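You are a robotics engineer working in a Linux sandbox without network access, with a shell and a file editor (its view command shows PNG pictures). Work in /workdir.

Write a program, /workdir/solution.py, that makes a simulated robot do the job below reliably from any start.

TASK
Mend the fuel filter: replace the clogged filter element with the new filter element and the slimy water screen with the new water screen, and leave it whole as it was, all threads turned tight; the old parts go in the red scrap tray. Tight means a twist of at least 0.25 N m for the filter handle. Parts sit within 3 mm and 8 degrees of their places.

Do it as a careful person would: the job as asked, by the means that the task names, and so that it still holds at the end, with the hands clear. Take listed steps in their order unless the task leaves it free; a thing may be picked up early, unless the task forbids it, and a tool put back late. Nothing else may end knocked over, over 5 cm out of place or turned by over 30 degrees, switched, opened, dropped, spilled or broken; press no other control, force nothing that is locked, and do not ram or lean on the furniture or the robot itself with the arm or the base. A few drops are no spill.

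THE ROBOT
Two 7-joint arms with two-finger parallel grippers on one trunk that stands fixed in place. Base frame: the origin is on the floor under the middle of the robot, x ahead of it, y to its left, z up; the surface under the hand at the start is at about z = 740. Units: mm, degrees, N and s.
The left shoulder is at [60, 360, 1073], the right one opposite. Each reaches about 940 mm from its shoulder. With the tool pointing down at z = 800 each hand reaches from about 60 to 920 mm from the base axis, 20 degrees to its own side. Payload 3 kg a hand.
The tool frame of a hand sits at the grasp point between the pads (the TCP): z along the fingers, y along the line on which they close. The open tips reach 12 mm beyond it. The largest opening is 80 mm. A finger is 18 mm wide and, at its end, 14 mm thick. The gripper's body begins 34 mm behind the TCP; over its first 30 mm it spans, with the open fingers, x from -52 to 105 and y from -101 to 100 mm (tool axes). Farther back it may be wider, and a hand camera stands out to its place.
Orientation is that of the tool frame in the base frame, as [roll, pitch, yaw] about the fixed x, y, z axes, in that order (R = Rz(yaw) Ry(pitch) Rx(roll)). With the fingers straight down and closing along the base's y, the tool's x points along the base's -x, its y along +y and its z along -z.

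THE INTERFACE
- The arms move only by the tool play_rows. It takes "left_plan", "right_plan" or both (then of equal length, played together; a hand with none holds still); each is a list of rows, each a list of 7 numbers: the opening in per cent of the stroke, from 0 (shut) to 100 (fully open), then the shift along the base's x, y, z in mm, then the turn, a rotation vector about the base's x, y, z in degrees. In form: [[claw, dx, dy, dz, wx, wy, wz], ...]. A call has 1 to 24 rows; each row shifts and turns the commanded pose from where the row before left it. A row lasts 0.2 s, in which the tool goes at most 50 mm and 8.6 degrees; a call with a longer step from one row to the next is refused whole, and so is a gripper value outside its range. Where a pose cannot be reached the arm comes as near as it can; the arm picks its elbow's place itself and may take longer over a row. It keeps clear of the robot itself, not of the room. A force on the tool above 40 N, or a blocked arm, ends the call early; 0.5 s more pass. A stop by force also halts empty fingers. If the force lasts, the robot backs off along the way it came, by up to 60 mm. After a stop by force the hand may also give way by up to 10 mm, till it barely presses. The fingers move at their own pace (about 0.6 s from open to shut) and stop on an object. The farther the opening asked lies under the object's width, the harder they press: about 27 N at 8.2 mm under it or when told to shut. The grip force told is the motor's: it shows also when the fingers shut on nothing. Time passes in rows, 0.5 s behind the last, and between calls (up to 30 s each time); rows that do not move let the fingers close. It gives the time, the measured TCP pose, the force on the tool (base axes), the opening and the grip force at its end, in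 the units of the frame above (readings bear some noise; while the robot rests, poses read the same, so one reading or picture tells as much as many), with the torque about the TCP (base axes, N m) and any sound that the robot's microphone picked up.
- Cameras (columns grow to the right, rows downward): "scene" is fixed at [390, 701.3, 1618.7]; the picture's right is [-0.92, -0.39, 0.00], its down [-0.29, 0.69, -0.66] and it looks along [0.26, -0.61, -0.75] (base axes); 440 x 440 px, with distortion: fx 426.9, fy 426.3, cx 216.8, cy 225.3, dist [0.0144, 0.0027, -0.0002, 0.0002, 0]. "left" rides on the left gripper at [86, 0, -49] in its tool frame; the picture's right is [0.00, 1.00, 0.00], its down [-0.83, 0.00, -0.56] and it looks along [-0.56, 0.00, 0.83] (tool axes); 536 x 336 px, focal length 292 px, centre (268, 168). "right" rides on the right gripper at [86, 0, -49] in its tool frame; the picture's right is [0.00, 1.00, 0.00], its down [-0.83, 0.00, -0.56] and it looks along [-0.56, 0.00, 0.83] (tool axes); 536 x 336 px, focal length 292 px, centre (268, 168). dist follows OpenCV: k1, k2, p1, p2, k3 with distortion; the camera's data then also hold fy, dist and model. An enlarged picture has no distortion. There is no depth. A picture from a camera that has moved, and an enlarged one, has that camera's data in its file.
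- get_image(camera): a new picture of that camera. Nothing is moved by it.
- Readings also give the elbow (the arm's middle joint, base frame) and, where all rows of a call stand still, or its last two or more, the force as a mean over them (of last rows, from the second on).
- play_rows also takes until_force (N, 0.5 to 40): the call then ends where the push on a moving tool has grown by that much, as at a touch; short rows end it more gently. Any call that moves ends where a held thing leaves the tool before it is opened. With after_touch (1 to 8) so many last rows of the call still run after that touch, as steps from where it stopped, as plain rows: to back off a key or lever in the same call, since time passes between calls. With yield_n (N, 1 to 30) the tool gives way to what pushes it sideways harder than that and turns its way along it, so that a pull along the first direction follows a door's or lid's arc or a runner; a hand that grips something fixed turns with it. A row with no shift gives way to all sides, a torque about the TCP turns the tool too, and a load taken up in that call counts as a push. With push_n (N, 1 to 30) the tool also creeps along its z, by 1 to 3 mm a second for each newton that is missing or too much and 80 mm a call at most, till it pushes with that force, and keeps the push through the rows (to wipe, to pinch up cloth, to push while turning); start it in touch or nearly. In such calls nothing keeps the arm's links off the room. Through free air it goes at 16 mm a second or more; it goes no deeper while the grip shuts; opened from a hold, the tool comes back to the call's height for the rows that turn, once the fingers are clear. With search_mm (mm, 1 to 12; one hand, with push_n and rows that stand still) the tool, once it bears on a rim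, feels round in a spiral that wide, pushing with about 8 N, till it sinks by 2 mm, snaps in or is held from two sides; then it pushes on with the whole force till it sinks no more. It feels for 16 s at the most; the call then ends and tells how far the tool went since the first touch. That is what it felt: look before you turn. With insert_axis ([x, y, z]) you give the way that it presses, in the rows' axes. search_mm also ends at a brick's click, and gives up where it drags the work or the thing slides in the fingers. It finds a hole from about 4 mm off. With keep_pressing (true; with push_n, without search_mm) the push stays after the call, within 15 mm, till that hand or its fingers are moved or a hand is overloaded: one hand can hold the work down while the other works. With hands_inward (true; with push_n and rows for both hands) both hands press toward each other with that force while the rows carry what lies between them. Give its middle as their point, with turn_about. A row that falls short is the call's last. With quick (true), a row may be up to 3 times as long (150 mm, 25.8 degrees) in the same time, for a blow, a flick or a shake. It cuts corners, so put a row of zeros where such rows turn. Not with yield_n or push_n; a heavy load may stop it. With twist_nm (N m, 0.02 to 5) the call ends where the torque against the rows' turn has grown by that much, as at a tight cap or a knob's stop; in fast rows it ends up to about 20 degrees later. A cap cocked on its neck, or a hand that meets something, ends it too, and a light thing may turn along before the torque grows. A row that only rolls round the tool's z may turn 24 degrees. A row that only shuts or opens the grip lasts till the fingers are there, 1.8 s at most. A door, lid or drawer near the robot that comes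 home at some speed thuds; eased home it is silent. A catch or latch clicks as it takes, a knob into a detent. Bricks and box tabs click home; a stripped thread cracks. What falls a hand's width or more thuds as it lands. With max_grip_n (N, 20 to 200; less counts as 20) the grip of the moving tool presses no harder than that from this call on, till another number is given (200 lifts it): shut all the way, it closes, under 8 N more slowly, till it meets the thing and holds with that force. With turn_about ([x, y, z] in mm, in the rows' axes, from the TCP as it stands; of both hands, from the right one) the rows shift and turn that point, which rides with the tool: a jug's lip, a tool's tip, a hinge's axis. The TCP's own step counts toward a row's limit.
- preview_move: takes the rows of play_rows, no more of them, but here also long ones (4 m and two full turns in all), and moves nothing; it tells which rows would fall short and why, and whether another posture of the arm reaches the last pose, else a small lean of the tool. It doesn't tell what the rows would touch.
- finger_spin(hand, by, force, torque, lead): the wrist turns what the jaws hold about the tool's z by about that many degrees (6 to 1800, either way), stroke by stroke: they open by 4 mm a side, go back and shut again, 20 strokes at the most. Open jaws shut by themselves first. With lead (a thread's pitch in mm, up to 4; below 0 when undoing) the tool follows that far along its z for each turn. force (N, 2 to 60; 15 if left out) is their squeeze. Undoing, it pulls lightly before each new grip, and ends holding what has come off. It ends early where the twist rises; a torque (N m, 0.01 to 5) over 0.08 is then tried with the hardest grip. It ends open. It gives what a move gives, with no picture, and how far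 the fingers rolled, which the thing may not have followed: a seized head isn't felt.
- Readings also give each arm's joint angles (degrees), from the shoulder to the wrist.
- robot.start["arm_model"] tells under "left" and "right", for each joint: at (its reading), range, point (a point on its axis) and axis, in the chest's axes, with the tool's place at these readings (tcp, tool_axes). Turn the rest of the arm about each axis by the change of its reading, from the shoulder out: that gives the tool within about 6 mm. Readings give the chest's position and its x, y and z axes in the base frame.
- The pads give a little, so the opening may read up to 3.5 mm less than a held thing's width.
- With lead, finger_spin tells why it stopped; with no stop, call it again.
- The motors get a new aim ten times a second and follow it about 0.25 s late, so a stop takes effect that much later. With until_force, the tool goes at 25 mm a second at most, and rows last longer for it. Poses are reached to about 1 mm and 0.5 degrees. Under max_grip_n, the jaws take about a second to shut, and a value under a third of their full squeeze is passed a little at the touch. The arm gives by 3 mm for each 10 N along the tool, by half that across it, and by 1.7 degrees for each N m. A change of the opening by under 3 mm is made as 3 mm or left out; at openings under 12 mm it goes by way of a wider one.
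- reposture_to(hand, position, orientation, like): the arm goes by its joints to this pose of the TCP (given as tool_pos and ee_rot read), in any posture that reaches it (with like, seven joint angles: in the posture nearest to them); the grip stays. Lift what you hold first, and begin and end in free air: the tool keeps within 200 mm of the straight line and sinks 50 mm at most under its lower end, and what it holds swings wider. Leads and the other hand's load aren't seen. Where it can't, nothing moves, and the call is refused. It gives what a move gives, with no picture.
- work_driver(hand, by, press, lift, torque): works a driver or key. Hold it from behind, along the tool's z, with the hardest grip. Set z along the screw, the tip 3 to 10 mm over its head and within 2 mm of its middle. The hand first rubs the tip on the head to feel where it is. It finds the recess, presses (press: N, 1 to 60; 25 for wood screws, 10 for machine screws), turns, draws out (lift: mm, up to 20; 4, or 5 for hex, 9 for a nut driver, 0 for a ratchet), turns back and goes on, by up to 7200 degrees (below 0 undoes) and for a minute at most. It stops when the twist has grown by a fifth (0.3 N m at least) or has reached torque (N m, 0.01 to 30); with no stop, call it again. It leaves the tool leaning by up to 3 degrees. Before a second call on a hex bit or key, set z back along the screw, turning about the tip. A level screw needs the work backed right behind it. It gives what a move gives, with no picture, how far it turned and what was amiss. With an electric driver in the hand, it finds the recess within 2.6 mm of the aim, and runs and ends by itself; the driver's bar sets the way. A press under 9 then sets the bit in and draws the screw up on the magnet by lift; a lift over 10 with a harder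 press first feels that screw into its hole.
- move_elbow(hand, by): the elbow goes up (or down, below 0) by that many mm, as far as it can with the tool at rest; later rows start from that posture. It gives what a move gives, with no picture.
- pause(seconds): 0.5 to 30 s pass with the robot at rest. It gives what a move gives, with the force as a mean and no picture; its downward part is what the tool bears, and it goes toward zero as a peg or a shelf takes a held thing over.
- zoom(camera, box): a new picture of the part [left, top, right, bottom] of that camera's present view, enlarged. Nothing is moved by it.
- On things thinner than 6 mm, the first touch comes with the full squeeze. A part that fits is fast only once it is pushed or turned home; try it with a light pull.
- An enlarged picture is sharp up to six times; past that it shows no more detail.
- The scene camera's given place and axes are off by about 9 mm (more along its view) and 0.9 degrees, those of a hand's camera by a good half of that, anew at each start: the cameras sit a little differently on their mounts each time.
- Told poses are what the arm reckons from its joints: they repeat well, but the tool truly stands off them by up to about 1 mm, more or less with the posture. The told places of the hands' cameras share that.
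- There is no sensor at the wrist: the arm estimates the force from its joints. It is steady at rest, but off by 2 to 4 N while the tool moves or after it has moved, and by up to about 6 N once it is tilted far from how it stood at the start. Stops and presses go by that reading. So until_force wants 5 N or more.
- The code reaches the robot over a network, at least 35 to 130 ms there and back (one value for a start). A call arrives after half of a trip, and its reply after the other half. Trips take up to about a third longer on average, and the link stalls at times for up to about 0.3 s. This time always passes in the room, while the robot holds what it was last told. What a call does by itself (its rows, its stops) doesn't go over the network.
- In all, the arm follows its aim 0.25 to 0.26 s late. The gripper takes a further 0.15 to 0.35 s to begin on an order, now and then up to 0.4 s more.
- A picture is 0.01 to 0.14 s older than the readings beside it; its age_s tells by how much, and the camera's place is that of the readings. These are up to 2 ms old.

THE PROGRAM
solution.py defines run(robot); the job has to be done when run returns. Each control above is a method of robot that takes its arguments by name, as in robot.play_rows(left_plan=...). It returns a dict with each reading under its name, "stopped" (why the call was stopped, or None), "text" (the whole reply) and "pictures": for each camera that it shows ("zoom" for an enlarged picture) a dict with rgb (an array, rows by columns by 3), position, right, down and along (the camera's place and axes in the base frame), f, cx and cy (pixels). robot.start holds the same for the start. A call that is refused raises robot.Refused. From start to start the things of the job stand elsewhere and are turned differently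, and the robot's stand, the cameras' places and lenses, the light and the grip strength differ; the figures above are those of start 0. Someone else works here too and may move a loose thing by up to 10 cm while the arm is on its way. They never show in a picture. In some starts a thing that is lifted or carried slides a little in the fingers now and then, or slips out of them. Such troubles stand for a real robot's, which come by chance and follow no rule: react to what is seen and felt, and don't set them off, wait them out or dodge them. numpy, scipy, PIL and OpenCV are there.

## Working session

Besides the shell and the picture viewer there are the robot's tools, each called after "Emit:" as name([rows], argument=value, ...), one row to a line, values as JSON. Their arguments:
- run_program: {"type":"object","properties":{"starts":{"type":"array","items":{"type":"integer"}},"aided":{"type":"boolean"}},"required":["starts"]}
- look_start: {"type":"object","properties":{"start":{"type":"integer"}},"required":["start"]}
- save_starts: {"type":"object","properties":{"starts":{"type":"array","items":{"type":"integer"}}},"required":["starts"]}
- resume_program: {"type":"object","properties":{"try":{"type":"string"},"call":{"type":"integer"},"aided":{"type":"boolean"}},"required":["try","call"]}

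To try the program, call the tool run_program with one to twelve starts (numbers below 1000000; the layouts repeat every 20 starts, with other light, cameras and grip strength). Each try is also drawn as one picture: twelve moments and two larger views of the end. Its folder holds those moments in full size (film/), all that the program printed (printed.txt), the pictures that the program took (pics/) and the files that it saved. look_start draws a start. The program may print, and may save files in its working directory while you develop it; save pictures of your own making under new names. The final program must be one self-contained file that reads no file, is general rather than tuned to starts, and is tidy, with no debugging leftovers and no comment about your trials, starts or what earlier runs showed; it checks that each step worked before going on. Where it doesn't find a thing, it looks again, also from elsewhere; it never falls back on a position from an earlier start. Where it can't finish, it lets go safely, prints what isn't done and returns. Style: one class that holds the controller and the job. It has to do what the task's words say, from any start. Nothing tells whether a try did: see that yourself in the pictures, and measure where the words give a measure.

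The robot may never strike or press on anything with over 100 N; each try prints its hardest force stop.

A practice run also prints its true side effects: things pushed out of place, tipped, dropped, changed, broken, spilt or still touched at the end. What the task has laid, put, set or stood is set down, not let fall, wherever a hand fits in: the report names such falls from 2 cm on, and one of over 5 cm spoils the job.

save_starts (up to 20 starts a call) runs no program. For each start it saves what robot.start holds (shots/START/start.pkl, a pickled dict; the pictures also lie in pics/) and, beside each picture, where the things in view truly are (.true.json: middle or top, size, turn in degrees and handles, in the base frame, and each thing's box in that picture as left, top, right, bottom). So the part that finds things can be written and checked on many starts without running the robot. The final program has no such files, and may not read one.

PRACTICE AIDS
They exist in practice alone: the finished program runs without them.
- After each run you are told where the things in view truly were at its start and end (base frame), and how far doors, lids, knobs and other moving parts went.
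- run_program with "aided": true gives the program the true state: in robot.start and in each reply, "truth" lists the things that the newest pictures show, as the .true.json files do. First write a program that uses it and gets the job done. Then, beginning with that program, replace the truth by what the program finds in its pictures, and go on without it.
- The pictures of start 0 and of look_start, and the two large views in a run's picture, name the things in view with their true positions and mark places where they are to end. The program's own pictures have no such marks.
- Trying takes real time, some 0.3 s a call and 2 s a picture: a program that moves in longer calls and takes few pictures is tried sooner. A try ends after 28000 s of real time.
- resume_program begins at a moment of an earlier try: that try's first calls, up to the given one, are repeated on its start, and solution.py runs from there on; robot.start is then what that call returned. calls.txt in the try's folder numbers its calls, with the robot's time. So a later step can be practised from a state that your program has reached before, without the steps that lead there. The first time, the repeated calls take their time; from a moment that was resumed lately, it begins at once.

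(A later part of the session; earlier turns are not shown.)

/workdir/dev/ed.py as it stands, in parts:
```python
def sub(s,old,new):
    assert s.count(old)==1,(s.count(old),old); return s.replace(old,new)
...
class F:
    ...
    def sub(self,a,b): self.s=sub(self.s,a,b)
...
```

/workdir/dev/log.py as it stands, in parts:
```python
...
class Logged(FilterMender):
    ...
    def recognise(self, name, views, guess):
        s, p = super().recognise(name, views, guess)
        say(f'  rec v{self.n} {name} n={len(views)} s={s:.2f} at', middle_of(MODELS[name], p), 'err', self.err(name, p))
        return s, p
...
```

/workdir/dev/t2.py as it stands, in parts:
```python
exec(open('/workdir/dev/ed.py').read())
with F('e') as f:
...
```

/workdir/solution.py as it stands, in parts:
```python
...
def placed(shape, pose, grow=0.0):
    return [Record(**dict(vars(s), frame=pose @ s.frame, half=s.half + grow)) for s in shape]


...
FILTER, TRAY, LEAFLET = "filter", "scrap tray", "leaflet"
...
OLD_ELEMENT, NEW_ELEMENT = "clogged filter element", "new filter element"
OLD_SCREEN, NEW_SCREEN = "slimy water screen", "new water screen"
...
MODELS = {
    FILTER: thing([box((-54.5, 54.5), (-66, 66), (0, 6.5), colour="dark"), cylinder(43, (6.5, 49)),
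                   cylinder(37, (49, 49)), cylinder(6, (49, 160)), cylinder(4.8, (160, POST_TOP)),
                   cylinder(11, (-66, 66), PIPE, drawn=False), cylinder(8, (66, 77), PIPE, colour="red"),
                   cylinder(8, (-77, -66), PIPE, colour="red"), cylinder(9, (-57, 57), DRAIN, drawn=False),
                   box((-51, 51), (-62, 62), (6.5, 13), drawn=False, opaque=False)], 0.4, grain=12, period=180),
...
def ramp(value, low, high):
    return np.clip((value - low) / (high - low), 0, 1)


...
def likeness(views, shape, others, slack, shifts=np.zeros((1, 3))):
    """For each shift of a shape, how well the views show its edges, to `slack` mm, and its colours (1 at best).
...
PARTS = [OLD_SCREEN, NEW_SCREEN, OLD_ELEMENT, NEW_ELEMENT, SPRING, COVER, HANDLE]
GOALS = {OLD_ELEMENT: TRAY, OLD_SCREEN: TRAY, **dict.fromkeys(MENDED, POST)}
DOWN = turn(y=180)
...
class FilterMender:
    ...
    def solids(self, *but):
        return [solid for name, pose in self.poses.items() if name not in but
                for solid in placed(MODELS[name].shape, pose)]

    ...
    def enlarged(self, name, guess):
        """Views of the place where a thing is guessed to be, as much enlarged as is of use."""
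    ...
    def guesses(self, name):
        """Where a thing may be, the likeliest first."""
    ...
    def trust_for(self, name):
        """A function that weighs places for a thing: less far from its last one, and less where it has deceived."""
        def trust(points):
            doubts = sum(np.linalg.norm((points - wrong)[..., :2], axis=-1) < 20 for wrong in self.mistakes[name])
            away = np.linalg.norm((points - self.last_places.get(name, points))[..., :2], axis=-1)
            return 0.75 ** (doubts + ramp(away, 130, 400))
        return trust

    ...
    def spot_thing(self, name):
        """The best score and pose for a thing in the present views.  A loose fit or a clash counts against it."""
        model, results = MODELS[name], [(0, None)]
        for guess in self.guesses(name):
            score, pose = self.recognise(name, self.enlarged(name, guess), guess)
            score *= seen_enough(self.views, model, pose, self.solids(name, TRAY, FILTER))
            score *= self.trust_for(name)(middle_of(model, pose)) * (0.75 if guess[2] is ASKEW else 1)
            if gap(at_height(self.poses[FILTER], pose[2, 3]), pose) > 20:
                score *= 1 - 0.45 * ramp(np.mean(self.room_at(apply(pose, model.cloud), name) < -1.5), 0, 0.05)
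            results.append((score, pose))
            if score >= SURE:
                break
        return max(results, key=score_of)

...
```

```bash
cd /workdir && sed -n 330,800p src/e_job.py
```

```text
                break
        self.look_from(LOOKOUTS[0])
        if score_of(best) < LIKELY / 2:
            raise RuntimeError("the filter is nowhere to be seen")
        return at_height(best[1], TABLE_HEIGHT)

    def measure_filter(self):
        """Views the filter from close by and from all sides, which also tells how the cameras sit on the hands."""
        shape = MODELS[FILTER].shape + placed(MODELS[HANDLE].shape[:1], shift(z=MODELS[HANDLE].seat))
        shape += [solid for name in CLOGGED[:-1] for solid in placed(MODELS[name].shape, shift(z=MODELS[name].seat))]
        rough, views = self.sight_filter(shape), []
        for hand in SIDES:
            for heading, lean, away in ((90, 18, 255), (0, 12, 330), (0, 30, 230), (-60, 18, 255)):
                lens = shift(*middle_of(MODELS[FILTER], rough)) @ turn(y=-lean) @ turn(z=heading) @ turn(y=146)
                self.play(hand, self.steps_to(hand, lens @ shift(z=-away) @ inverse(LENS), 45, 8))
                views.append(self.look_closely(hand))
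            self.go_home(hand)
        score, pose, mounts = calibrate(views, shape, rough)
        if score < LIKELY:
            self.doubt(FILTER, rough)
            raise RuntimeError("the filter could not be measured")
        self.poses[FILTER], self.mounts = pose, mounts
        for name in CLOGGED:
            self.note(name, self.seat(name))
        self.sight_part(HANDLE, *(remounted(view, mounts[view.hand]) for view in views))

    def sight_post(self, view):
        """The shift from where the filter is known to stand to where this hand, in this posture, sees it."""
        shape, others = self.assembly()
        pose = fit([view], shape, self.poses[FILTER], [2, 2, 0.1, 0.01, 0.01, 0.05], others)
        return shift(*(pose - self.poses[FILTER])[:2, 3])

    def sight_part(self, name, *views):
        """Takes a close look at a part that ought to be right before the hand, and forgets its place if it is not."""
        score, pose = self.recognise(name, views, self.near_guess(name, self.poses.pop(name), 15))
        if score >= LIKELY:
            self.note(name, pose)
        return score >= LIKELY

    def sight_tray(self):
        """Looks for the tray round its last place; True if it is still there."""
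        before, views = self.poses[TRAY], [self.look(hand) for hand in SIDES]
        if self.recognise(TRAY, views, self.near_guess(TRAY, before, 3))[0] >= LIKELY:
            return True
        turned = [before @ turn(z=angle) for angle in range(-30, 31, 10)]
        score, pose = self.recognise(TRAY, views, (turned, lattice(10, 120, 120), ON_TABLE))
        if apart(before, pose) < 10:
            return True
        if score < LIKELY:
            del self.poses[TRAY]
            raise RuntimeError("the tray is not where it was")
        self.note(TRAY, pose)
        return False

    def in_tray(self, point):
        return TRAY in self.poses and (np.abs(apply(inverse(self.poses[TRAY]), point[None])) < [90, 60, 45]).all()

    def is_at(self, name, place):
        if name not in self.poses or name in self.fallen:
            return False
        if place == TRAY:
            return self.in_tray(middle_of(MODELS[name], self.poses[name]))
        return gap(self.poses[name], self.seat(name)) < SEEN_DOWN + THREAD_LENGTH * (name == HANDLE)

    # ---------------------------------------------------------------------------------------- planning

    def obstacles(self, hand, part, margin=0):
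        """What a hand must not touch, but for one part.  The filter is known best and gets the least room."""
        solids = placed(HAND_BODY, high_up(other_than(hand), DOWN), 25)
        solids.append(box((0, 1500), (-900, 900), (0, TABLE_HEIGHT + 1 + margin)))
        for name in self.poses.keys() - {part}:
            room = 0 if self.on_post(name) else {TRAY: np.array([4, 4, 0]), LEAFLET: 15}.get(name, 7)
            solids += placed(MODELS[name].shape, self.poses[name], room + margin)
        return solids

    def shun(self, pose):
        """Keeps parts from being stood aside near a place."""
        self.snags.append(cylinder(70, (0, 50), shift(*pose[:2, 3], TABLE_HEIGHT)))

    def spots(self, hand, name, place):
        """Points of the tray or the table where a part can be stood, other than where it was, and their costs."""
        model, base = MODELS[name], self.poses[FILTER]
        if place == TRAY:
            inside = lattice(1, 2, 1) * [27, 24, 0] + [0, 0, TRAY_FLOOR]
            spots, others = apply(self.poses[TRAY], inside), self.solids(name, TRAY)
            costs, least = np.abs(inside[:, :2]) @ [-0.2, 0.3], 38
        else:
            lanes = [box((0, 280), (-70, 70), (0, 50), shift(*base[:3, 3]) @ turn(z=way)) for way in (-120, 120)]
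            spots, others = bare_table(self.views, 70), self.solids(name) + lanes + self.snags
            stretch = np.linalg.norm(spots[:, :2] - self.arms[hand].points[0, :2], axis=1)
            costs = 0.05 * np.abs(stretch - 420) + np.maximum(stretch - 740, 0)
            least = model.size / 2 + 15
        room = np.min([distance(solid, spots + [0, 0, 15]) for solid in others], 0)
        costs += 0.4 * np.maximum(100 + model.middle[2] - room, 0) + 0.12 * np.linalg.norm(spots - base[:3, 3], axis=1)
        costs += 20 * (np.linalg.norm((spots - self.last_places[name])[:, :2], axis=1) < 15)
        chosen = best_apart(spots, np.where(room > least, costs, np.inf), 20 if place == TRAY else 70, 6)
        return spots[chosen], costs[chosen]

    def clear_and_in_reach(self, hand, grip, options, solids):
        """Those options whose way begins where the open hand can get to, with the postures for it."""
        for share in (0, 0.4, 1):
            poses = [backed(option.way[0], share) for option in options]
            hits = collides(hand_cloud(opening_for(grip)), poses, solids) if options else []
            options = [option for option, hit in zip(options, hits) if not hit]
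        postures = postures_for(self.arms[hand], [option.way[0] for option in options], solids) if options else ()
        for option, joints, strain in zip(options, *postures):
            option.joints, option.cost = joints[np.isfinite(strain)], option.cost + strain.min()
        return [option for option in options if np.isfinite(option.cost)]

    def take_offs(self, hand, name, grip, spin):
        """Ways from where a part is pinched up into free air, or else to the start of a `spin` and through it.

        A way costs more if one like it has just gone wrong.
        """
        model, pose, options = MODELS[name], self.poses[name], []
        for azimuth in grip.azimuths:
            grasp = grasp_pose(grip, azimuth)
            tool = levelled(pose @ grasp)
            rise = 0 if self.on_post(name) else rise_for(tool, apply(pose, model.cloud)[:, 2].min())
            if apart(tool, pose @ grasp) > (7.5 if len(grip.azimuths) > 2 else 15) or rise > 7 or not points_down(tool):
                continue
            if spin:
                ways = [[tool] + [tool @ turn(z=spin * (lead - share) / 3) for share in range(4)] for lead in range(3)]
            elif self.on_post(name):
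                upright = at_height(self.seat(name), pose[2, 3]) @ turn(z=rolled(self.seat(name), pose))
                way = off_post(model, upright @ grasp, pose[2, 3] - self.poses[FILTER][2, 3], outward=True)
                ways = [[pose @ inverse(upright) @ way[0]] + way[1:]]
            else:
                ways = [[shift(z=rise) @ tool, shift(z=45) @ tool]]
            lie = shift(*-rise * tool[2, :3]) @ inverse(grasp_pose(grip, grip.azimuths[0]))
            cost = COMFORT * sum(apart(ways[0][0], attempt) < 25 for attempt in self.attempts)
            options += [Record(way=way, held=Record(hand=hand, name=name, grip=grip, pose=lie), cost=cost + index)
                        for index, way in enumerate(ways)]
        return self.clear_and_in_reach(hand, grip, options, self.obstacles(hand, name) + placed(model.shape, pose))

    def set_downs(self, held, place):
        """Ways that lead upward from where a held part is let go, each with the pose that the part is left in.

        A part that cannot be stood upright from its grip is laid with its top to the robot, for the next grip.
        """
        model, options = MODELS[held.name], []
        if place == POST:
            for pose in (self.seat(held.name) @ turn(z=heading) for heading in ALL_ROUND):
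                way = off_post(model, pose @ inverse(held.pose), model.seat, outward=False)
                options.append(Record(way=way, pose=pose, cost=0))
        else:
            spots = list(zip(*self.spots(held.hand, held.name, place)))
            on_side = [model.tilts[1], -model.tilts[1]] * (place == TRAY or abs(held.grip.lean) >= 90)
            for tilt in [0] + on_side:
                awkward, tool = letting_go(held, tilt)
                if tool is None:
                    continue
                rest = tipped(held, tilt)
                for (spot, cost), heading in itertools.product(spots, ALL_ROUND):
                    frame = shift(*spot) @ turn(z=heading)
                    cost += awkward + bool(tilt) * (200 + 60 * (frame @ rest)[0, 2])
                    options.append(Record(way=[frame @ tool, shift(z=45) @ frame @ tool], pose=frame @ rest, cost=cost))
        return self.clear_and_in_reach(held.hand, held.grip, options, self.obstacles(held.hand, held.name))

    def carries(self, held, start, ends, place):
        """Routes from a pose to some set-downs, the cheapest first."""
        cloud = np.vstack([hand_cloud(held.grip.width), apply(held.pose, MODELS[held.name].cloud)])
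        solids = self.obstacles(held.hand, held.name, 8)
        for end in sorted(ends, key=lambda e: e.cost + turning_cost(start, e.way[-1])):
            if way := route(start, stand_off(end.way[-1]) if place == POST else end.way[-1], cloud, solids):
                down = end.way[::-1]
                yield Record(route=way, down=down, pose=end.pose, whole=way + down + [backed(down[-1])])

    def plans(self, name, grip, place, spin, limit):
        """Ways to get at a part with a grip and take it to the place or spin it, the easiest first.

        None of them strains the arm up to the limit.
        """
        options = []
        for hand in SIDES:
            takes = [take for take in self.take_offs(hand, name, grip, spin) if take.cost < limit]
            ends = self.set_downs(takes[0].held, place) if takes and not spin else []
            for take in takes if ends or spin else ():
                later = min((end.cost + turning_cost(take.way[-1], end.way[-1]) for end in ends), default=0)
                options.append((take.cost + later, take, ends))
        for _, take, ends in sorted(options, key=score_of):
            hand, first = take.held.hand, take.way[0]
            approach = route(high_up(hand, first), backed(first), hand_cloud(80), self.obstacles(hand, None, 8))
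            if approach is None:
                continue
            arm, solids = self.arms[hand], self.obstacles(hand, None)
            joints, coming = follow(arm, [first] + approach[::-1], take.joints, solids)
            lifted, lifting = follow(arm, take.way, take.joints, solids)
            if np.maximum(coming, lifting).min() >= limit:
                continue
            onward = [[]] if spin else (carry.whole for carry in self.carries(take.held, take.way[-1], ends, place))
            for rest in itertools.islice(onward, 6):
                strains = np.array([coming, lifting, follow(arm, take.way[-1:] + rest, lifted, solids)[1]])
                if strains.max(0).min() < limit:
                    yield Record(held=take.held, joints=joints[strains.sum(0).argmin()], approach=approach,
                                 way=take.way, rest=rest)
                    break

    def choose(self, name, grips, place, spin=0):
        """Puts an arm into the posture for a plan that the robot's own preview bears out, an easy one if it can."""
        for limit, grip in itertools.product((COMFORT, np.inf), grips):
            for plan in itertools.islice(self.plans(name, grip, place, spin, limit), 5):
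                hand, whole = plan.held.hand, plan.approach + plan.way + plan.rest
                self.go_home(other_than(hand))
                if self.reposture(hand, whole[0], plan.joints) and self.reaches(hand, whole):
                    self.attempts.append(plan.way[0])
                    return plan
        return None

    # ---------------------------------------------------------------------------------------- handling

    def close_in(self, plan):
        """Brings the open fingers round a part; returns the plan's way, set right by a close look."""
        hand, name = plan.held.hand, plan.held.name
        model, expected = MODELS[name], self.poses[name]
        self.openings[hand] = opening_for(plan.held.grip)
        self.move(hand, *plan.approach)
        view = self.look(hand)
        if not self.sight_part(name, view):
            self.doubt(name, expected)
            raise RuntimeError(f"the {name} is not where it was expected")
        step = difference(expected @ shift(*model.middle),
                          nearest_alike(model, self.poses[name], expected) @ shift(*model.middle))
        if np.abs(step).max() > 10:
            raise RuntimeError(f"the {name} has moved")
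        middle = shift(*middle_of(model, expected))
        change = moved(middle, step * [1, 1, 1, 0, 0, 1]) @ inverse(middle)
        if self.on_post(name):
            change = self.sight_post(view) @ change
        way = [change @ pose for pose in plan.way]
        self.settle(hand, way[0] @ shift(z=-45))
        if self.feel(hand, way[0], 9, 4) > 3.5:
            raise RuntimeError(f"the fingers met something on their way to the {name}")
        return way

    def pick_up(self, plan):
        hand, name = plan.held.hand, plan.held.name
        way = self.close_in(plan)
        self.pinch(hand, name, plan.held.grip)
        self.held = plan.held
        del self.poses[name]
        self.move(hand, *way[1:])

    def push_down(self, hand, goal):
        """Takes a held part down the post, feeling for the hole where it catches; True if it gets to the goal."""
        for _ in range(6):
            self.feel(hand, at_height(self.tool(hand), goal[2, 3] - 3), 7, 2.5)
            caught = self.tool(hand)[2, 3]
            if caught > goal[2, 3] + FELT_DOWN:
                self.play(hand, np.zeros((3, 6)), push_n=10, search_mm=7, insert_axis=[0, 0, -1])
                self.give_way(hand)
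            if not goal[2, 3] + FELT_DOWN < self.tool(hand)[2, 3] < caught - 2:
                break
        return self.tool(hand)[2, 3] < goal[2, 3] + 2 * FELT_DOWN

    def slide_on(self, way):
        """Threads the held part onto the post and takes it down, or else takes it back up."""
        hand, name, offset = self.held.hand, self.held.name, np.eye(4)
        self.settle(hand, way[0])
        for leg, (start, goal) in enumerate(itertools.pairwise(way)):
            if gap(start, goal) < 1:
                self.move(hand, offset @ goal)
                continue
            down = self.push_down(hand, shift(z=THREAD_LENGTH * (name == HANDLE)) @ goal)
            offset = shift(*difference(goal, self.tool(hand))[:2])
            if not down:
                self.move(hand, *(offset @ pose for pose in way[leg::-1]))
                raise RuntimeError(f"the {name} does not go down the post")

    def lower(self, way):
        """Lowers the held part until it touches the table or the tray."""
        hand, (above, down) = self.held.hand, way
        self.move(hand, above)
        self.feel(hand, shift(z=-8) @ down, 7, 2.5)
        if self.tool(hand)[2, 3] > down[2, 3] + 12:
            self.shun(down)
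            self.move(hand, above)
            raise RuntimeError(f"something is in the way of the {self.held.name}")

    def release(self, pose):
        """Lets go of a part that stands at the pose, draws back and looks whether it has stayed there."""
        held, self.held = self.held, None
        self.note(held.name, pose)
        self.fallen.discard(held.name)
        self.set_jaws(held.hand, opening_for(held.grip))
        self.move(held.hand, backed(self.tool(held.hand)))
        self.sight_part(held.name, self.look(held.hand))

    def deliver(self, place):
        """Carries the held part to a place and stands it there.  If the tray has moved, it plans anew."""
        held = self.held
        for _ in range(3):
            carries = self.carries(held, self.tool(held.hand), self.set_downs(held, place), place)
            carry = next((c for c in itertools.islice(carries, 40) if self.reaches(held.hand, c.whole)), None)
            if carry is None:
                raise RuntimeError(f"the {held.name} cannot be taken to the {place} as it is held")
            self.move(held.hand, *carry.route)
            if place != TRAY or self.sight_tray():
                break
        if place == POST:
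            self.slide_on(self.sight_post(self.look(held.hand)) @ carry.down)
        else:
            self.lower(carry.down)
        self.release(carry.pose)

    def let_go(self):
        """Stands a held part aside or, failing that, lowers it onto whatever lies below."""
            if self.held:
                self.deliver(ASIDE)
        with contextlib.suppress(RuntimeError):
            if held := self.held:
                self.feel(held.hand, at_height(self.tool(held.hand), TABLE_HEIGHT), 8, 4)
                self.held, self.last_places[held.name] = None, self.tool(held.hand)[:3, 3]
                self.set_jaws(held.hand, opening_for(held.grip))

    # ----------------------------------------------------------------------------------------- the job

    def grip_handle(self, spin):
        """Brings a hand round the handle; also tells from which pose its wrist has room for the whole spin."""
        plan = self.choose(HANDLE, MODELS[HANDLE].usual, None, spin)
        if plan is None:
            raise RuntimeError("neither hand can turn the handle")
        return plan.held, self.close_in(plan)[1]

    def follows_pull(self, hand):
        """Pulls lightly upward, twice and then for as long as that gains some way; True if the load comes free."""
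        goal, left = shift(z=20) @ self.tool(hand), np.inf
        while 8 < (now := self.feel(hand, goal, 8, 3)) < left - 2:
            left = now
        return now <= 8

    def unscrew(self):
        """Undoes the handle half a turn at a time until it follows a light pull, and stands it aside."""
        held, start = self.grip_handle(180)
        hand = held.hand
        for _ in range(STROKES):
            self.pinch(hand, HANDLE, held.grip)
            done = self.spin(hand, 180 - rolled(self.tool(hand), start), True, twist_nm=1.5)
            start, turned = shift(z=PITCH / 2) @ start, self.tool(hand)
            if self.follows_pull(hand):
                self.held, self.tight = held, False
                del self.poses[HANDLE]
                self.move(hand, shift(z=25) @ turned)
                return self.deliver(ASIDE)
            self.move(hand, turned)
            self.set_jaws(hand, 80)
            if not done:
                raise RuntimeError("the handle does not turn")
            self.spin(hand, -180, False)
            self.settle(hand, start)
        raise RuntimeError("the handle does not come off")

    def twist(self, hand):
        return self.state[f"{hand}_torque"][2]

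    def tighten(self):
        """Runs the handle down its thread and turns it on in small steps until it holds a firm twist."""
        held, start = self.grip_handle(-200)
        hand, lowest = held.hand, self.seat(HANDLE)[2, 3] + held.grip.level
        for _ in range(STROKES):
            self.pinch(hand, HANDLE, held.grip)
            while (left := 180 - rolled(start, self.tool(hand))) > 3:
                if self.spin(hand, -left, True, twist_nm=0.5):
                    break
                for _ in range(10):
                    if rolled(start, self.tool(hand)) > 195:
                        break
                    self.spin(hand, -3, False)
                    if self.twist(hand) >= TIGHT:
                        return self.check_shut(hand)
            start = start @ turn(z=rolled(start, self.tool(hand)) - 180)
            start = at_height(start, max(lowest, start[2, 3] - PITCH / 2))
            self.set_jaws(hand, 80)
            self.spin(hand, 180, False)
            self.settle(hand, start)
        raise RuntimeError("the handle does not get tight")

    def check_shut(self, hand):
        """Lets go of the tight handle and looks whether it has come right down."""
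        self.set_jaws(hand, 50)
        self.move(hand, backed(self.tool(hand)))
        if not self.sight_part(HANDLE, self.look(hand)) or gap(self.poses[HANDLE], self.seat(HANDLE)) > SEEN_DOWN:
            raise RuntimeError("the handle is tight but not seen to be down")
        self.tight = True

    def blocker(self, name, grips, place):
        """The loose part that has to make way, with those nearer still, for a part to be taken; or None."""
        poses = self.poses
        loose = [other for other in PARTS if other != name and other in poses and not self.on_post(other)]
        self.poses = dict(poses)
        for other in sorted(loose, key=lambda other: gap(poses[other], poses[name]))[:3]:
            del self.poses[other]
            if any(next(self.plans(name, grip, place, 0, np.inf), None) for grip in grips):
                break
        else:
            other = None
        self.poses = poses
        return other

    def shift_part(self, name, grips, place):
        """Takes a part to a place; False if no way was found to do so."""
        if plan := self.choose(name, grips, place):
            self.pick_up(plan)
            self.deliver(place)
        return plan is not None

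    def transfer(self, name, place):
        """Takes a part to its place.  If that cannot be done, it stands the part, or one in its way, elsewhere."""
        model, loose = MODELS[name], not self.on_post(name)
        if self.shift_part(name, model.usual + model.spare * (loose and place != POST), place):
            return
        self.shun(self.poses[name])
        grips, place = (model.usual + model.spare, ASIDE) if loose else (model.usual, place)
        if loose and self.shift_part(name, grips, place):
            return
        other = self.blocker(name, grips, place)
        if other and self.shift_part(other, MODELS[other].usual + MODELS[other].spare, parking_for(other)):
            return
        self.fallen.discard(name)
        if loose and not self.is_at(name, GOALS[name]):
            self.doubt(name, self.poses[name])
        raise RuntimeError(f"neither hand can take the {name}")

    def left_to_do(self):
        """The parts that are not yet in their places, with these places, in the order of work."""
        return [(name, place) for name, place in GOALS.items() if not self.is_at(name, place)]

    def advance(self):
        """Looks at the state of things and takes the step that it calls for; False if there is none left."""
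        self.survey()
        stack = [name for name in PARTS if self.on_post(name)]
        moves = [(name, place) for name, place in self.left_to_do() if name in self.poses]
        if stack != MENDED[:len(stack)] or any(name in stack[:-1] for name, _ in moves):
            moves = [(stack[-1], parking_for(stack[-1]))]
        if moves and moves[0][0] == HANDLE and HANDLE in stack:
            self.unscrew()
        elif moves:
            self.transfer(*moves[0])
        elif not self.tight:
            self.tighten()
        else:
            return False
        return True

    def mend(self):
        """Does the whole job, or says what is left of it."""
        mishaps = 0
        for _ in range(ROUNDS):
            try:
                if not self.advance():
                    break
                mishaps, self.attempts = 0, []
            except Exception as mishap:
                print(f"Mishap: {mishap}.")
                mishaps += 1
                self.let_go()
            for hand in SIDES:
                with contextlib.suppress(RuntimeError):
                    self.go_home(hand)
            if mishaps > REPEATS:
                break
        undone = [f"take the {name} to the {place}" for name, place in self.left_to_do()]
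        undone += ["tighten the handle"] * (not self.tight)
        print(f"Not done: {'; '.join(undone)}." if undone else "The filter is mended, and the old parts are scrapped.")


def run(robot):
    FilterMender(robot).mend()
```

```bash
cd /workdir && cp -r src dev/src_v6 && cat dev/ed.py && cat dev/log.py && cat dev/build.py && cat dev/torture.py
```

```text
def sub(s,old,new):
    assert s.count(old)==1,(s.count(old),old); return s.replace(old,new)
def cut(s,a,b,new):
    i=s.index(a); j=s.index(b,i) if b else len(s); return s[:i]+new+s[j:]
import glob
class F:
    def __init__(self,k): self.p=glob.glob(f'/workdir/src/{k}_*.py')[0] if len(k)==1 else '/workdir/'+k
    def __enter__(self): self.s=open(self.p).read(); return self
    def sub(self,a,b): self.s=sub(self.s,a,b)
    def cut(self,a,b,c): self.s=cut(self.s,a,b,c)
    def __exit__(self,t,*a):
        if t is None: open(self.p,'w').write(self.s)
import pickle, time, traceback
np.set_printoptions(precision=1, suppress=True, linewidth=200)
LOG = open('log.txt', 'w')
def say(*a):
    print(*a, file=LOG, flush=True)
_match = match
def match(views, model, *a):
    r = _match(views, model, *a)
    LAST.append(r[0])
    return r
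LAST = []
class Cap(BaseException): pass
class Logged(FilterMender):
    bad = 0; n = 0; truth = {}; calls = 0
    def call(self, control, **k):
        r = super().call(control, **k)
        self.calls += 1
        if r.get('t', 0) > 2200: raise Cap()
        for t in r.get('truth') or []:
            self.truth[t['name'].replace('red ', '')] = dict(t, t=r.get('t'))
        if control in ('get_image', 'zoom'):
            self.n += 1
            st = {a: b for a, b in self.state.items() if a not in ('pictures', 'arm_model', 'text')}
            pickle.dump(dict(pic=list(r['pictures'].values())[0], hand=k['camera'], box=k.get('box'), truth=dict(self.truth), state=st, tones=self.tones,
                             mounts=self.mounts, poses=dict(self.poses), held=self.held and vars(self.held) | dict(grip=vars(self.held.grip))), open(f'v{self.n:03d}.pkl', 'wb'))
        if control == 'play_rows':
            h = 'left' if 'left_plan' in k else 'right'
            if r.get('stopped') or 'push_n' in k or 'sound' in r['text'].lower():
                say(f"   [{self.calls}] t={r['t']:.0f} {h} z={r[h+'_tool_pos']} F={r[h+'_ft_force']} Tz={r[h+'_torque'][2]} w={r[h+'_gripper_width']}", {a: b for a, b in k.items() if 'plan' not in a}, (r.get('stopped') or '')[:70],
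                    [l[:100] for l in r['text'].splitlines() if 'sound' in l.lower()] or '')
        if control == 'preview_move' and 'fall short' in r['text']:
            say('   preview:', r['text'][:200])
        return r
    def err(self, name, pose):
        t = self.truth.get(name)
        if t is None or pose is None: return None
        m = MODELS[name]
        if name == TRAY and 'top' in t: return apply(pose, np.array([[0, 0, 4.]]))[0] - t['top']
        c = pose[:3, :3] @ [0, 0, t['size'][2] / 2] + pose[:3, 3] if not t.get('tilt') or t['tilt'] < 20 else middle_of(m, pose)
        return np.r_[c - t['centre'], tilt_of(pose) - (t.get('tilt') or 0)]
    def recognise(self, name, views, guess):
        s, p = super().recognise(name, views, guess)
        say(f'  rec v{self.n} {name} n={len(views)} s={s:.2f} at', middle_of(MODELS[name], p), 'err', self.err(name, p))
        return s, p
    def measure_filter(self):
        LAST.clear()
        super().measure_filter()
        say('filter', self.poses[FILTER][:3, 3], 'err', self.err(OLD_ELEMENT, self.seat(OLD_ELEMENT)), 'scores', np.round(np.array(LAST) * 100), {h: difference(np.eye(4), m) for h, m in self.mounts.items()})
    def sight_post(self, view):
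        d = super().sight_post(view)
        h = self.held
        say('  post shift', d[:2, 3], *(['held err', self.err(h.name, self.tool(h.hand) @ h.pose)] if h else [])); return d
    def sight_tray(self):
        r = super().sight_tray(); h = self.held
        say('  tray same', r, 'held err', self.err(h.name, self.tool(h.hand) @ h.pose)); return r
    def choose(self, name, grips, place, spin=0):
        t = time.process_time(); p = super().choose(name, grips, place, spin)
        say(f"[{self.calls}] t={self.state['t']:.0f} plan {name} -> {place} cpu={time.process_time()-t:.1f}", p and (p.held.hand, p.held.grip.level, p.held.grip.lean, round(np.degrees(np.arctan2(*p.way[0][1::-1, 0]))), p.joints.round().tolist(), p.rest and p.rest[-2][:3, 3]))
        return p
    def pinch(self, hand, name, grip):
        try: super().pinch(hand, name, grip)
        finally:
            if name != HANDLE or self.width(hand) > 26: say('  pinch', name, self.width(hand), self.state[hand + '_grasp_force'], self.state[hand + '_ft_force'])
    def release(self, pose):
        h = self.held.hand
        say('  release', self.held.name, self.tool(h)[:3, 3], self.state[h + '_ft_force'])
        super().release(pose)
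    def let_go(self):
        tb = traceback.format_exc().strip(); say('MISHAP', tb.splitlines()[-1] if 'RuntimeError' in tb.splitlines()[-1] else 'BUG ' + tb, f'[{self.calls}]')
        self.bad += 1
        if self.bad > 11: raise Cap()
        super().let_go()
def run(robot):
    m = Logged(robot); m.truth = {t['name'].replace('red ', ''): t for t in robot.start.get('truth') or []}
    try: m.mend()
    except Cap: say('CAPPED'); print('capped')
    say('end t', m.state['t'], 'cpu', time.process_time(), 'calls', m.calls, 'pics', m.n)
# usage: build.py [extra dev files...]  -> solution.py
import glob,sys
src=''.join(open(f).read() for f in sorted(glob.glob('/workdir/src/*.py')))
for f in sys.argv[1:]: src+='\n\n'+open('/workdir/dev/'+f).read()
compile(src,'solution.py','exec'); open('/workdir/solution.py','w').write(src)
print(len(src.splitlines()),'lines')
import random
class Torture(Logged):
    drops = 0; pending = None; MAXD = 3
    def pick_up(self, plan):
        super().pick_up(plan)
    def deliver(self, place):
        if self.drops < self.MAXD and self.rng.random() < 0.38:
            self.pending = self.rng.random()
        try: super().deliver(place)
        finally: self.pending = None
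    def move(self, hand, *way):
        if self.pending is not None and self.held and len(way) > 2:
            poses = along([self.tool(hand), *way], 30, 8)
            k = int(self.pending * (len(poses) - 1)); self.pending = None; self.drops += 1
            steps = difference(poses[:-1], poses[1:])
            if k: self.play(hand, steps[:k])
            rows = self.rows(hand, list(steps[k:k + 2]) + [np.zeros(6)] * 5)
            for r in rows[hand + '_plan'][:5]: r[0] = min(100, (self.held.grip.width + 9) / 0.8)
            say('TORTURE drop', self.held.name, 'at', self.tool(hand)[:3, 3])
            self.call('play_rows', **rows)
            self.play(hand, np.zeros((4, 6)))
        super().move(hand, *way)
def run(robot):
    m = Torture(robot); m.truth = {t['name'].replace('red ', ''): t for t in robot.start.get('truth') or []}
    m.rng = random.Random(int(robot.start['pictures']['left']['rgb'].sum()))
    try: m.mend()
    except Cap: say('CAPPED'); print('capped')
    say('end t', m.state['t'], 'cpu', time.process_time(), 'calls', m.calls, 'pics', m.n)
```

```bash
cd /workdir && cat > dev/t.py <<'EOF'
exec(open('/workdir/dev/ed.py').read())
with F('e') as f:
    f.sub('''GOALS = {OLD_ELEMENT: TRAY''', '''RENEWED = {OLD_ELEMENT: NEW_ELEMENT, OLD_SCREEN: NEW_SCREEN}
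GOALS = {OLD_ELEMENT: TRAY''')
    f.sub('''        """A function that weighs places for a thing: less far from its last one, and less where it has deceived."""''',
          '''        """A function that weighs places for a thing: more where it was left, less far off and where it deceived."""''')
    f.sub('''            return 0.75 ** (doubts + ramp(away, 130, 400))''',
          '''            return 0.75 ** (doubts + ramp(away, 130, 400) - (name in self.poses) * (away < 12))''')
    f.sub('''        """The best score and pose for a thing in the present views.  A loose fit or a clash counts against it."""
        model, results = MODELS[name], [(0, None)]
        for guess in self.guesses(name):
            score, pose = self.recognise(name, self.enlarged(name, guess), guess)
''','''        """The best score and pose for a thing in the present views.

        A loose fit, a clash with other things or an old part that looks new counts against it.
        """
        model, results = MODELS[name], [(0, None)]
        for guess in self.guesses(name):
            views = self.enlarged(name, guess)
            score, pose = self.recognise(name, views, guess)
            if views and name in RENEWED:
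                as_new = likeness(views, placed(MODELS[RENEWED[name]].shape, pose), self.solids(name), 1)[0]
                score *= 0.5 if as_new > score * model.good else 1
''')
EOF
python dev/t.py && python dev/build.py log.py && awk 'length>120' src/*.py; python -c "
import solution"
```

```text
1717 lines
```

Emit:
run_program(starts=[102,103,104,105,106,107,108,109,110,111,112,113], aided=true)

```text
start 102: the program ran to its end; ended at 856 s after 544 calls; force stops 0; side effects: none; picture: runs/036_start102/film.png
truly, at the start (base frame, mm): new water screen middle [548.0, -161.0, 752.0], turned 7.0 degrees; new filter element middle [752.0, -28.0, 768.0], turned -169.0 degrees; spring plate middle [640.0, 10.0, 871.0], turned -90.0 degrees; filter cover middle [640.0, 10.0, 841.0], turned -90.0 degrees; filter handle middle [640.0, 10.0, 915.0], turned -90.0 degrees; clogged filter element middle [640.0, 10.0, 834.0], turned -90.0 degrees; slimy water screen middle [640.0, 10.0, 794.0], turned -90.0 degrees; red scrap tray top [657.0, 198.0, 744.0], turned -100.0 degrees; scrap tray middle [657.0, 198.0, 757.0], turned -100.0 degrees; leaflet middle [883.0, 285.0, 873.0], turned -86.0 degrees
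truly, at the end (base frame, mm): new water screen middle [640.0, 10.0, 794.0], turned 4.0 degrees; new filter element middle [639.0, 10.0, 834.0], turned -172.0 degrees; spring plate middle [640.0, 10.0, 871.0], turned -90.0 degrees; filter cover middle [640.0, 10.0, 841.0], turned 89.0 degrees; filter handle middle [640.0, 10.0, 915.0], turned 59.0 degrees; clogged filter element middle [666.0, 254.0, 772.0], turned -91.0 degrees; slimy water screen middle [647.0, 173.0, 756.0], turned -94.0 degrees; red scrap tray top [657.0, 198.0, 744.0], turned -100.0 degrees
Mishap: the filter cover is not in the fingers.
Mishap: the filter handle is not in the fingers.
The filter is mended, and the old parts are scrapped.

start 103: the program ran to its end; ended at 704 s after 444 calls; force stops 1, the hardest at 40 N; side effects: none; picture: runs/036_start103/film.png
truly, at the start (base frame, mm): new water screen middle [681.0, 193.0, 752.0], turned 93.0 degrees; new filter element middle [519.0, 27.0, 768.0], turned -53.0 degrees; spring plate middle [640.0, 60.0, 871.0], turned -90.0 degrees; filter cover middle [640.0, 60.0, 841.0], turned -90.0 degrees; filter handle middle [640.0, 60.0, 915.0], turned -90.0 degrees; clogged filter element middle [640.0, 60.0, 834.0], turned -90.0 degrees; slimy water screen middle [640.0, 60.0, 794.0], turned -90.0 degrees; red scrap tray top [514.0, 291.0, 744.0], turned -77.0 degrees; scrap tray middle [514.0, 291.0, 757.0], turned -77.0 degrees
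truly, at the end (base frame, mm): new water screen middle [639.0, 59.0, 794.0], turned 90.0 degrees; new filter element middle [640.0, 59.0, 834.0], turned -49.0 degrees; spring plate middle [640.0, 59.0, 871.0], turned -90.0 degrees; filter cover middle [640.0, 60.0, 841.0], turned -90.0 degrees; filter handle middle [640.0, 60.0, 915.0], turned 32.0 degrees; clogged filter element middle [523.0, 237.0, 772.0], turned -90.0 degrees; slimy water screen middle [506.0, 317.0, 756.0], turned -86.0 degrees; red scrap tray top [514.0, 291.0, 744.0], turned -77.0 degrees; scrap tray middle [514.0, 291.0, 757.0], turned -77.0 degrees
The filter is mended, and the old parts are scrapped.

start 104: the program ran to its end; ended at 799 s after 490 calls; force stops 0; side effects: none; picture: runs/036_start104/film.png
truly, at the start (base frame, mm): new water screen middle [621.0, -314.0, 752.0], turned 37.0 degrees; new filter element middle [515.0, -148.0, 768.0], turned -96.0 degrees; spring plate middle [640.0, -40.0, 871.0], turned -90.0 degrees; filter cover middle [640.0, -40.0, 841.0], turned -90.0 degrees; filter handle middle [640.0, -40.0, 915.0], turned -90.0 degrees; clogged filter element middle [640.0, -40.0, 834.0], turned -90.0 degrees; slimy water screen middle [640.0, -40.0, 794.0], turned -90.0 degrees; red scrap tray top [498.0, 139.0, 744.0], turned -58.0 degrees; leaflet middle [849.0, 300.0, 873.0], turned -108.0 degrees; scrap tray middle [498.0, 139.0, 757.0], turned -58.0 degrees
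truly, at the end (base frame, mm): new water screen middle [640.0, -39.0, 794.0], turned 45.0 degrees; new filter element middle [641.0, -40.0, 834.0], turned -100.0 degrees; spring plate middle [641.0, -40.0, 871.0], turned -81.0 degrees; filter cover middle [640.0, -40.0, 841.0], turned -90.0 degrees; filter handle middle [640.0, -40.0, 915.0], turned 81.0 degrees; clogged filter element middle [511.0, 116.0, 772.0], turned -90.0 degrees; slimy water screen middle [479.0, 174.0, 756.0], turned 34.0 degrees; red scrap tray top [498.0, 139.0, 744.0], turned -58.0 degrees; scrap tray middle [498.0, 139.0, 757.0], turned -58.0 degrees
Mishap: the fingers missed the spring plate.
The filter is mended, and the old parts are scrapped.

start 105: the program ran to its end; ended at 785 s after 462 calls; force stops 0; side effects: none; picture: runs/036_start105/film.png
truly, at the start (base frame, mm): new water screen middle [702.0, -311.0, 752.0], turned -159.0 degrees; new filter element middle [659.0, -102.0, 768.0], turned 130.0 degrees; spring plate middle [640.0, 10.0, 871.0], turned -90.0 degrees; filter cover middle [640.0, 10.0, 841.0], turned -90.0 degrees; filter handle middle [640.0, 10.0, 915.0], turned -90.0 degrees; clogged filter element middle [640.0, 10.0, 834.0], turned -90.0 degrees; slimy water screen middle [640.0, 10.0, 794.0], turned -90.0 degrees; red scrap tray top [592.0, 292.0, 744.0], turned -77.0 degrees; scrap tray middle [592.0, 292.0, 757.0], turned -77.0 degrees
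truly, at the end (base frame, mm): new water screen middle [640.0, 11.0, 794.0], turned -156.0 degrees; new filter element middle [641.0, 10.0, 834.0], turned 133.0 degrees; spring plate middle [641.0, 9.0, 871.0], turned -90.0 degrees; filter cover middle [639.0, 11.0, 841.0], turned -90.0 degrees; filter handle middle [640.0, 10.0, 915.0], turned 56.0 degrees; clogged filter element middle [605.0, 239.0, 772.0], turned -91.0 degrees; slimy water screen middle [587.0, 320.0, 756.0], turned -86.0 degrees; red scrap tray top [592.0, 292.0, 744.0], turned -77.0 degrees; scrap tray middle [592.0, 292.0, 757.0], turned -77.0 degrees
The filter is mended, and the old parts are scrapped.

start 106: the program ran to its end; ended at 833 s after 490 calls; force stops 0; side effects: none; picture: runs/036_start106/film.png
truly, at the start (base frame, mm): new water screen middle [779.0, -92.0, 752.0], turned -156.0 degrees; new filter element middle [585.0, -183.0, 768.0], turned -110.0 degrees; spring plate middle [640.0, -40.0, 871.0], turned -90.0 degrees; filter cover middle [640.0, -40.0, 841.0], turned -90.0 degrees; filter handle middle [640.0, -40.0, 915.0], turned -90.0 degrees; clogged filter element middle [640.0, -40.0, 834.0], turned -90.0 degrees; slimy water screen middle [640.0, -40.0, 794.0], turned -90.0 degrees; red scrap tray top [627.0, 237.0, 744.0], turned -63.0 degrees; leaflet middle [847.0, 276.0, 873.0], turned -90.0 degrees
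truly, at the end (base frame, mm): new water screen middle [641.0, -40.0, 794.0], turned -155.0 degrees; new filter element middle [640.0, -39.0, 834.0], turned -102.0 degrees; spring plate middle [640.0, -39.0, 871.0], turned -86.0 degrees; filter cover middle [639.0, -39.0, 841.0], turned -90.0 degrees; filter handle middle [640.0, -40.0, 915.0], turned 76.0 degrees; clogged filter element middle [650.0, 192.0, 772.0], turned -89.0 degrees; slimy water screen middle [614.0, 266.0, 756.0], turned -107.0 degrees; red scrap tray top [627.0, 237.0, 744.0], turned -63.0 degrees
Mishap: the new water screen has moved.
The filter is mended, and the old parts are scrapped.

start 107: the program ran to its end; ended at 757 s after 456 calls; force stops 0; side effects: none; picture: runs/036_start107/film.png
truly, at the start (base frame, mm): new water screen middle [652.0, -261.0, 752.0], turned -8.0 degrees; new filter element middle [557.0, -209.0, 768.0], turned 67.0 degrees; spring plate middle [640.0, -90.0, 871.0], turned -90.0 degrees; filter cover middle [640.0, -90.0, 841.0], turned -90.0 degrees; filter handle middle [640.0, -90.0, 915.0], turned -90.0 degrees; clogged filter element middle [640.0, -90.0, 834.0], turned -90.0 degrees; slimy water screen middle [640.0, -90.0, 794.0], turned -90.0 degrees; red scrap tray top [597.0, 114.0, 744.0], turned -62.0 degrees; leaflet middle [890.0, 184.0, 873.0], turned -106.0 degrees; scrap tray middle [597.0, 114.0, 757.0], turned -62.0 degrees
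truly, at the end (base frame, mm): new water screen middle [639.0, -90.0, 794.0], turned -11.0 degrees; new filter element middle [639.0, -90.0, 834.0], turned 71.0 degrees; spring plate middle [639.0, -91.0, 871.0], turned -89.0 degrees; filter cover middle [640.0, -90.0, 841.0], turned -90.0 degrees; filter handle middle [640.0, -90.0, 915.0], turned 66.0 degrees; clogged filter element middle [569.0, 160.0, 772.0], turned -90.0 degrees; slimy water screen middle [606.0, 90.0, 756.0], turned -49.0 degrees; red scrap tray top [597.0, 114.0, 744.0], turned -62.0 degrees
The filter is mended, and the old parts are scrapped.

start 108: the program ran to its end; ended at 720 s after 444 calls; force stops 0; side effects: none; picture: runs/036_start108/film.png
truly, at the start (base frame, mm): new water screen middle [417.0, -204.0, 752.0], turned 70.0 degrees; new filter element middle [770.0, 21.0, 768.0], turned -27.0 degrees; spring plate middle [640.0, 10.0, 871.0], turned -90.0 degrees; filter cover middle [640.0, 10.0, 841.0], turned -90.0 degrees; filter handle middle [640.0, 10.0, 915.0], turned -90.0 degrees; clogged filter element middle [640.0, 10.0, 834.0], turned -90.0 degrees; slimy water screen middle [640.0, 10.0, 794.0], turned -90.0 degrees; red scrap tray top [576.0, 296.0, 744.0], turned -101.0 degrees
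truly, at the end (base frame, mm): new water screen middle [641.0, 10.0, 794.0], turned 71.0 degrees; new filter element middle [640.0, 11.0, 834.0], turned -22.0 degrees; spring plate middle [641.0, 10.0, 871.0], turned -90.0 degrees; filter cover middle [640.0, 11.0, 841.0], turned -90.0 degrees; filter handle middle [640.0, 10.0, 915.0], turned 58.0 degrees; clogged filter element middle [564.0, 242.0, 772.0], turned -90.0 degrees; slimy water screen middle [579.0, 323.0, 756.0], turned -136.0 degrees; red scrap tray top [576.0, 296.0, 744.0], turned -101.0 degrees; scrap tray middle [576.0, 296.0, 757.0], turned -101.0 degrees
The filter is mended, and the old parts are scrapped.

start 109: the program ran to its end; ended at 946 s after 563 calls; force stops 0; side effects: none; picture: runs/036_start109/film.png
truly, at the start (base frame, mm): new water screen middle [666.0, -3.0, 752.0], turned 110.0 degrees; new filter element middle [854.0, -196.0, 768.0], turned 60.0 degrees; spring plate middle [740.0, -90.0, 871.0], turned -90.0 degrees; filter cover middle [740.0, -90.0, 841.0], turned -90.0 degrees; filter handle middle [740.0, -90.0, 915.0], turned -90.0 degrees; clogged filter element middle [740.0, -90.0, 834.0], turned -90.0 degrees; slimy water screen middle [740.0, -90.0, 794.0], turned -90.0 degrees; red scrap tray top [742.0, 189.0, 744.0], turned -63.0 degrees
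truly, at the end (base frame, mm): new water screen middle [740.0, -90.0, 794.0], turned 109.0 degrees; new filter element middle [740.0, -90.0, 834.0], turned 63.0 degrees; spring plate middle [741.0, -91.0, 871.0], turned -89.0 degrees; filter cover middle [740.0, -91.0, 841.0], turned -85.0 degrees; filter handle middle [740.0, -90.0, 915.0], turned 77.0 degrees; clogged filter element middle [768.0, 141.0, 772.0], turned -90.0 degrees; slimy water screen middle [730.0, 215.0, 756.0], turned -94.0 degrees; red scrap tray top [742.0, 189.0, 744.0], turned -63.0 degrees
Mishap: the filter cover is not in the fingers.
Mishap: the filter handle is not in the fingers.
Mishap: the filter handle has moved.
The filter is mended, and the old parts are scrapped.

start 110: the program ran to its end; ended at 761 s after 451 calls; force stops 0; side effects: none; picture: runs/036_start110/film.png
truly, at the start (base frame, mm): new water screen middle [648.0, -284.0, 752.0], turned -166.0 degrees; new filter element middle [782.0, -119.0, 768.0], turned 19.0 degrees; spring plate middle [690.0, -40.0, 871.0], turned -90.0 degrees; filter cover middle [690.0, -40.0, 841.0], turned -90.0 degrees; filter handle middle [690.0, -40.0, 915.0], turned -90.0 degrees; clogged filter element middle [690.0, -40.0, 834.0], turned -90.0 degrees; slimy water screen middle [690.0, -40.0, 794.0], turned -90.0 degrees; red scrap tray top [719.0, 202.0, 744.0], turned -97.0 degrees
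truly, at the end (base frame, mm): new water screen middle [690.0, -41.0, 794.0], turned -161.0 degrees; new filter element middle [690.0, -41.0, 834.0], turned 19.0 degrees; spring plate middle [690.0, -41.0, 871.0], turned -83.0 degrees; filter cover middle [690.0, -40.0, 841.0], turned -90.0 degrees; filter handle middle [690.0, -40.0, 915.0], turned 78.0 degrees; clogged filter element middle [709.0, 144.0, 772.0], turned -92.0 degrees; slimy water screen middle [720.0, 225.0, 756.0], turned -132.0 degrees; red scrap tray top [719.0, 202.0, 744.0], turned -97.0 degrees
The filter is mended, and the old parts are scrapped.

start 111: the program ran to its end; ended at 759 s after 481 calls; force stops 0; side effects: none; picture: runs/036_start111/film.png
truly, at the start (base frame, mm): new water screen middle [766.0, -209.0, 752.0], turned -79.0 degrees; new filter element middle [878.0, -211.0, 768.0], turned -121.0 degrees; spring plate middle [690.0, -40.0, 871.0], turned -90.0 degrees; filter cover middle [690.0, -40.0, 841.0], turned -90.0 degrees; filter handle middle [690.0, -40.0, 915.0], turned -90.0 degrees; clogged filter element middle [690.0, -40.0, 834.0], turned -90.0 degrees; slimy water screen middle [690.0, -40.0, 794.0], turned -90.0 degrees; red scrap tray top [653.0, 257.0, 744.0], turned -70.0 degrees; scrap tray middle [653.0, 257.0, 757.0], turned -70.0 degrees; leaflet middle [948.0, 212.0, 873.0], turned -90.0 degrees
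truly, at the end (base frame, mm): new water screen middle [691.0, -40.0, 794.0], turned -76.0 degrees; new filter element middle [690.0, -40.0, 834.0], turned -117.0 degrees; spring plate middle [689.0, -40.0, 871.0], turned -90.0 degrees; filter cover middle [690.0, -40.0, 841.0], turned -89.0 degrees; filter handle middle [690.0, -40.0, 915.0], turned 78.0 degrees; clogged filter element middle [669.0, 208.0, 772.0], turned -89.0 degrees; slimy water screen middle [642.0, 283.0, 756.0], turned -104.0 degrees; red scrap tray top [653.0, 257.0, 744.0], turned -70.0 degrees
The filter is mended, and the old parts are scrapped.

start 112: the program ran to its end; ended at 788 s after 471 calls; force stops 0; side effects: none; picture: runs/036_start112/film.png
truly, at the start (base frame, mm): new water screen middle [534.0, -140.0, 752.0], turned 157.0 degrees; new filter element middle [605.0, -266.0, 768.0], turned -144.0 degrees; spring plate middle [640.0, 10.0, 871.0], turned -90.0 degrees; filter cover middle [640.0, 10.0, 841.0], turned -90.0 degrees; filter handle middle [640.0, 10.0, 915.0], turned -90.0 degrees; clogged filter element middle [640.0, 10.0, 834.0], turned -90.0 degrees; slimy water screen middle [640.0, 10.0, 794.0], turned -90.0 degrees; red scrap tray top [585.0, 297.0, 744.0], turned -112.0 degrees; scrap tray middle [585.0, 297.0, 757.0], turned -112.0 degrees
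truly, at the end (base frame, mm): new water screen middle [641.0, 10.0, 794.0], turned 161.0 degrees; new filter element middle [640.0, 10.0, 834.0], turned -144.0 degrees; spring plate middle [640.0, 11.0, 871.0], turned -83.0 degrees; filter cover middle [641.0, 10.0, 841.0], turned -91.0 degrees; filter handle middle [640.0, 10.0, 915.0], turned 60.0 degrees; clogged filter element middle [564.0, 246.0, 772.0], turned -103.0 degrees; slimy water screen middle [597.0, 321.0, 756.0], turned -116.0 degrees; red scrap tray top [585.0, 297.0, 744.0], turned -112.0 degrees; scrap tray middle [585.0, 297.0, 757.0], turned -112.0 degrees
Mishap: the clogged filter element is not in the fingers.
Mishap: the new filter element has moved.
The filter is mended, and the old parts are scrapped.

start 113: the program ran to its end; ended at 753 s after 470 calls; force stops 0; side effects: none; picture: runs/036_start113/film.png
truly, at the start (base frame, mm): new water screen middle [776.0, -3.0, 752.0], turned -88.0 degrees; new filter element middle [611.0, -112.0, 768.0], turned -166.0 degrees; spring plate middle [640.0, 60.0, 871.0], turned -90.0 degrees; filter cover middle [640.0, 60.0, 841.0], turned -90.0 degrees; filter handle middle [640.0, 60.0, 915.0], turned -90.0 degrees; clogged filter element middle [640.0, 60.0, 834.0], turned -90.0 degrees; slimy water screen middle [640.0, 60.0, 794.0], turned -90.0 degrees; red scrap tray top [630.0, 326.0, 744.0], turned -128.0 degrees
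truly, at the end (base frame, mm): new water screen middle [640.0, 61.0, 794.0], turned -91.0 degrees; new filter element middle [640.0, 59.0, 834.0], turned -132.0 degrees; spring plate middle [641.0, 60.0, 871.0], turned -90.0 degrees; filter cover middle [640.0, 60.0, 841.0], turned -89.0 degrees; filter handle middle [640.0, 60.0, 915.0], turned 62.0 degrees; clogged filter element middle [595.0, 282.0, 772.0], turned -90.0 degrees; slimy water screen middle [644.0, 348.0, 756.0], turned -109.0 degrees; red scrap tray top [630.0, 326.0, 744.0], turned -128.0 degrees
The filter is mended, and the old parts are scrapped.
```

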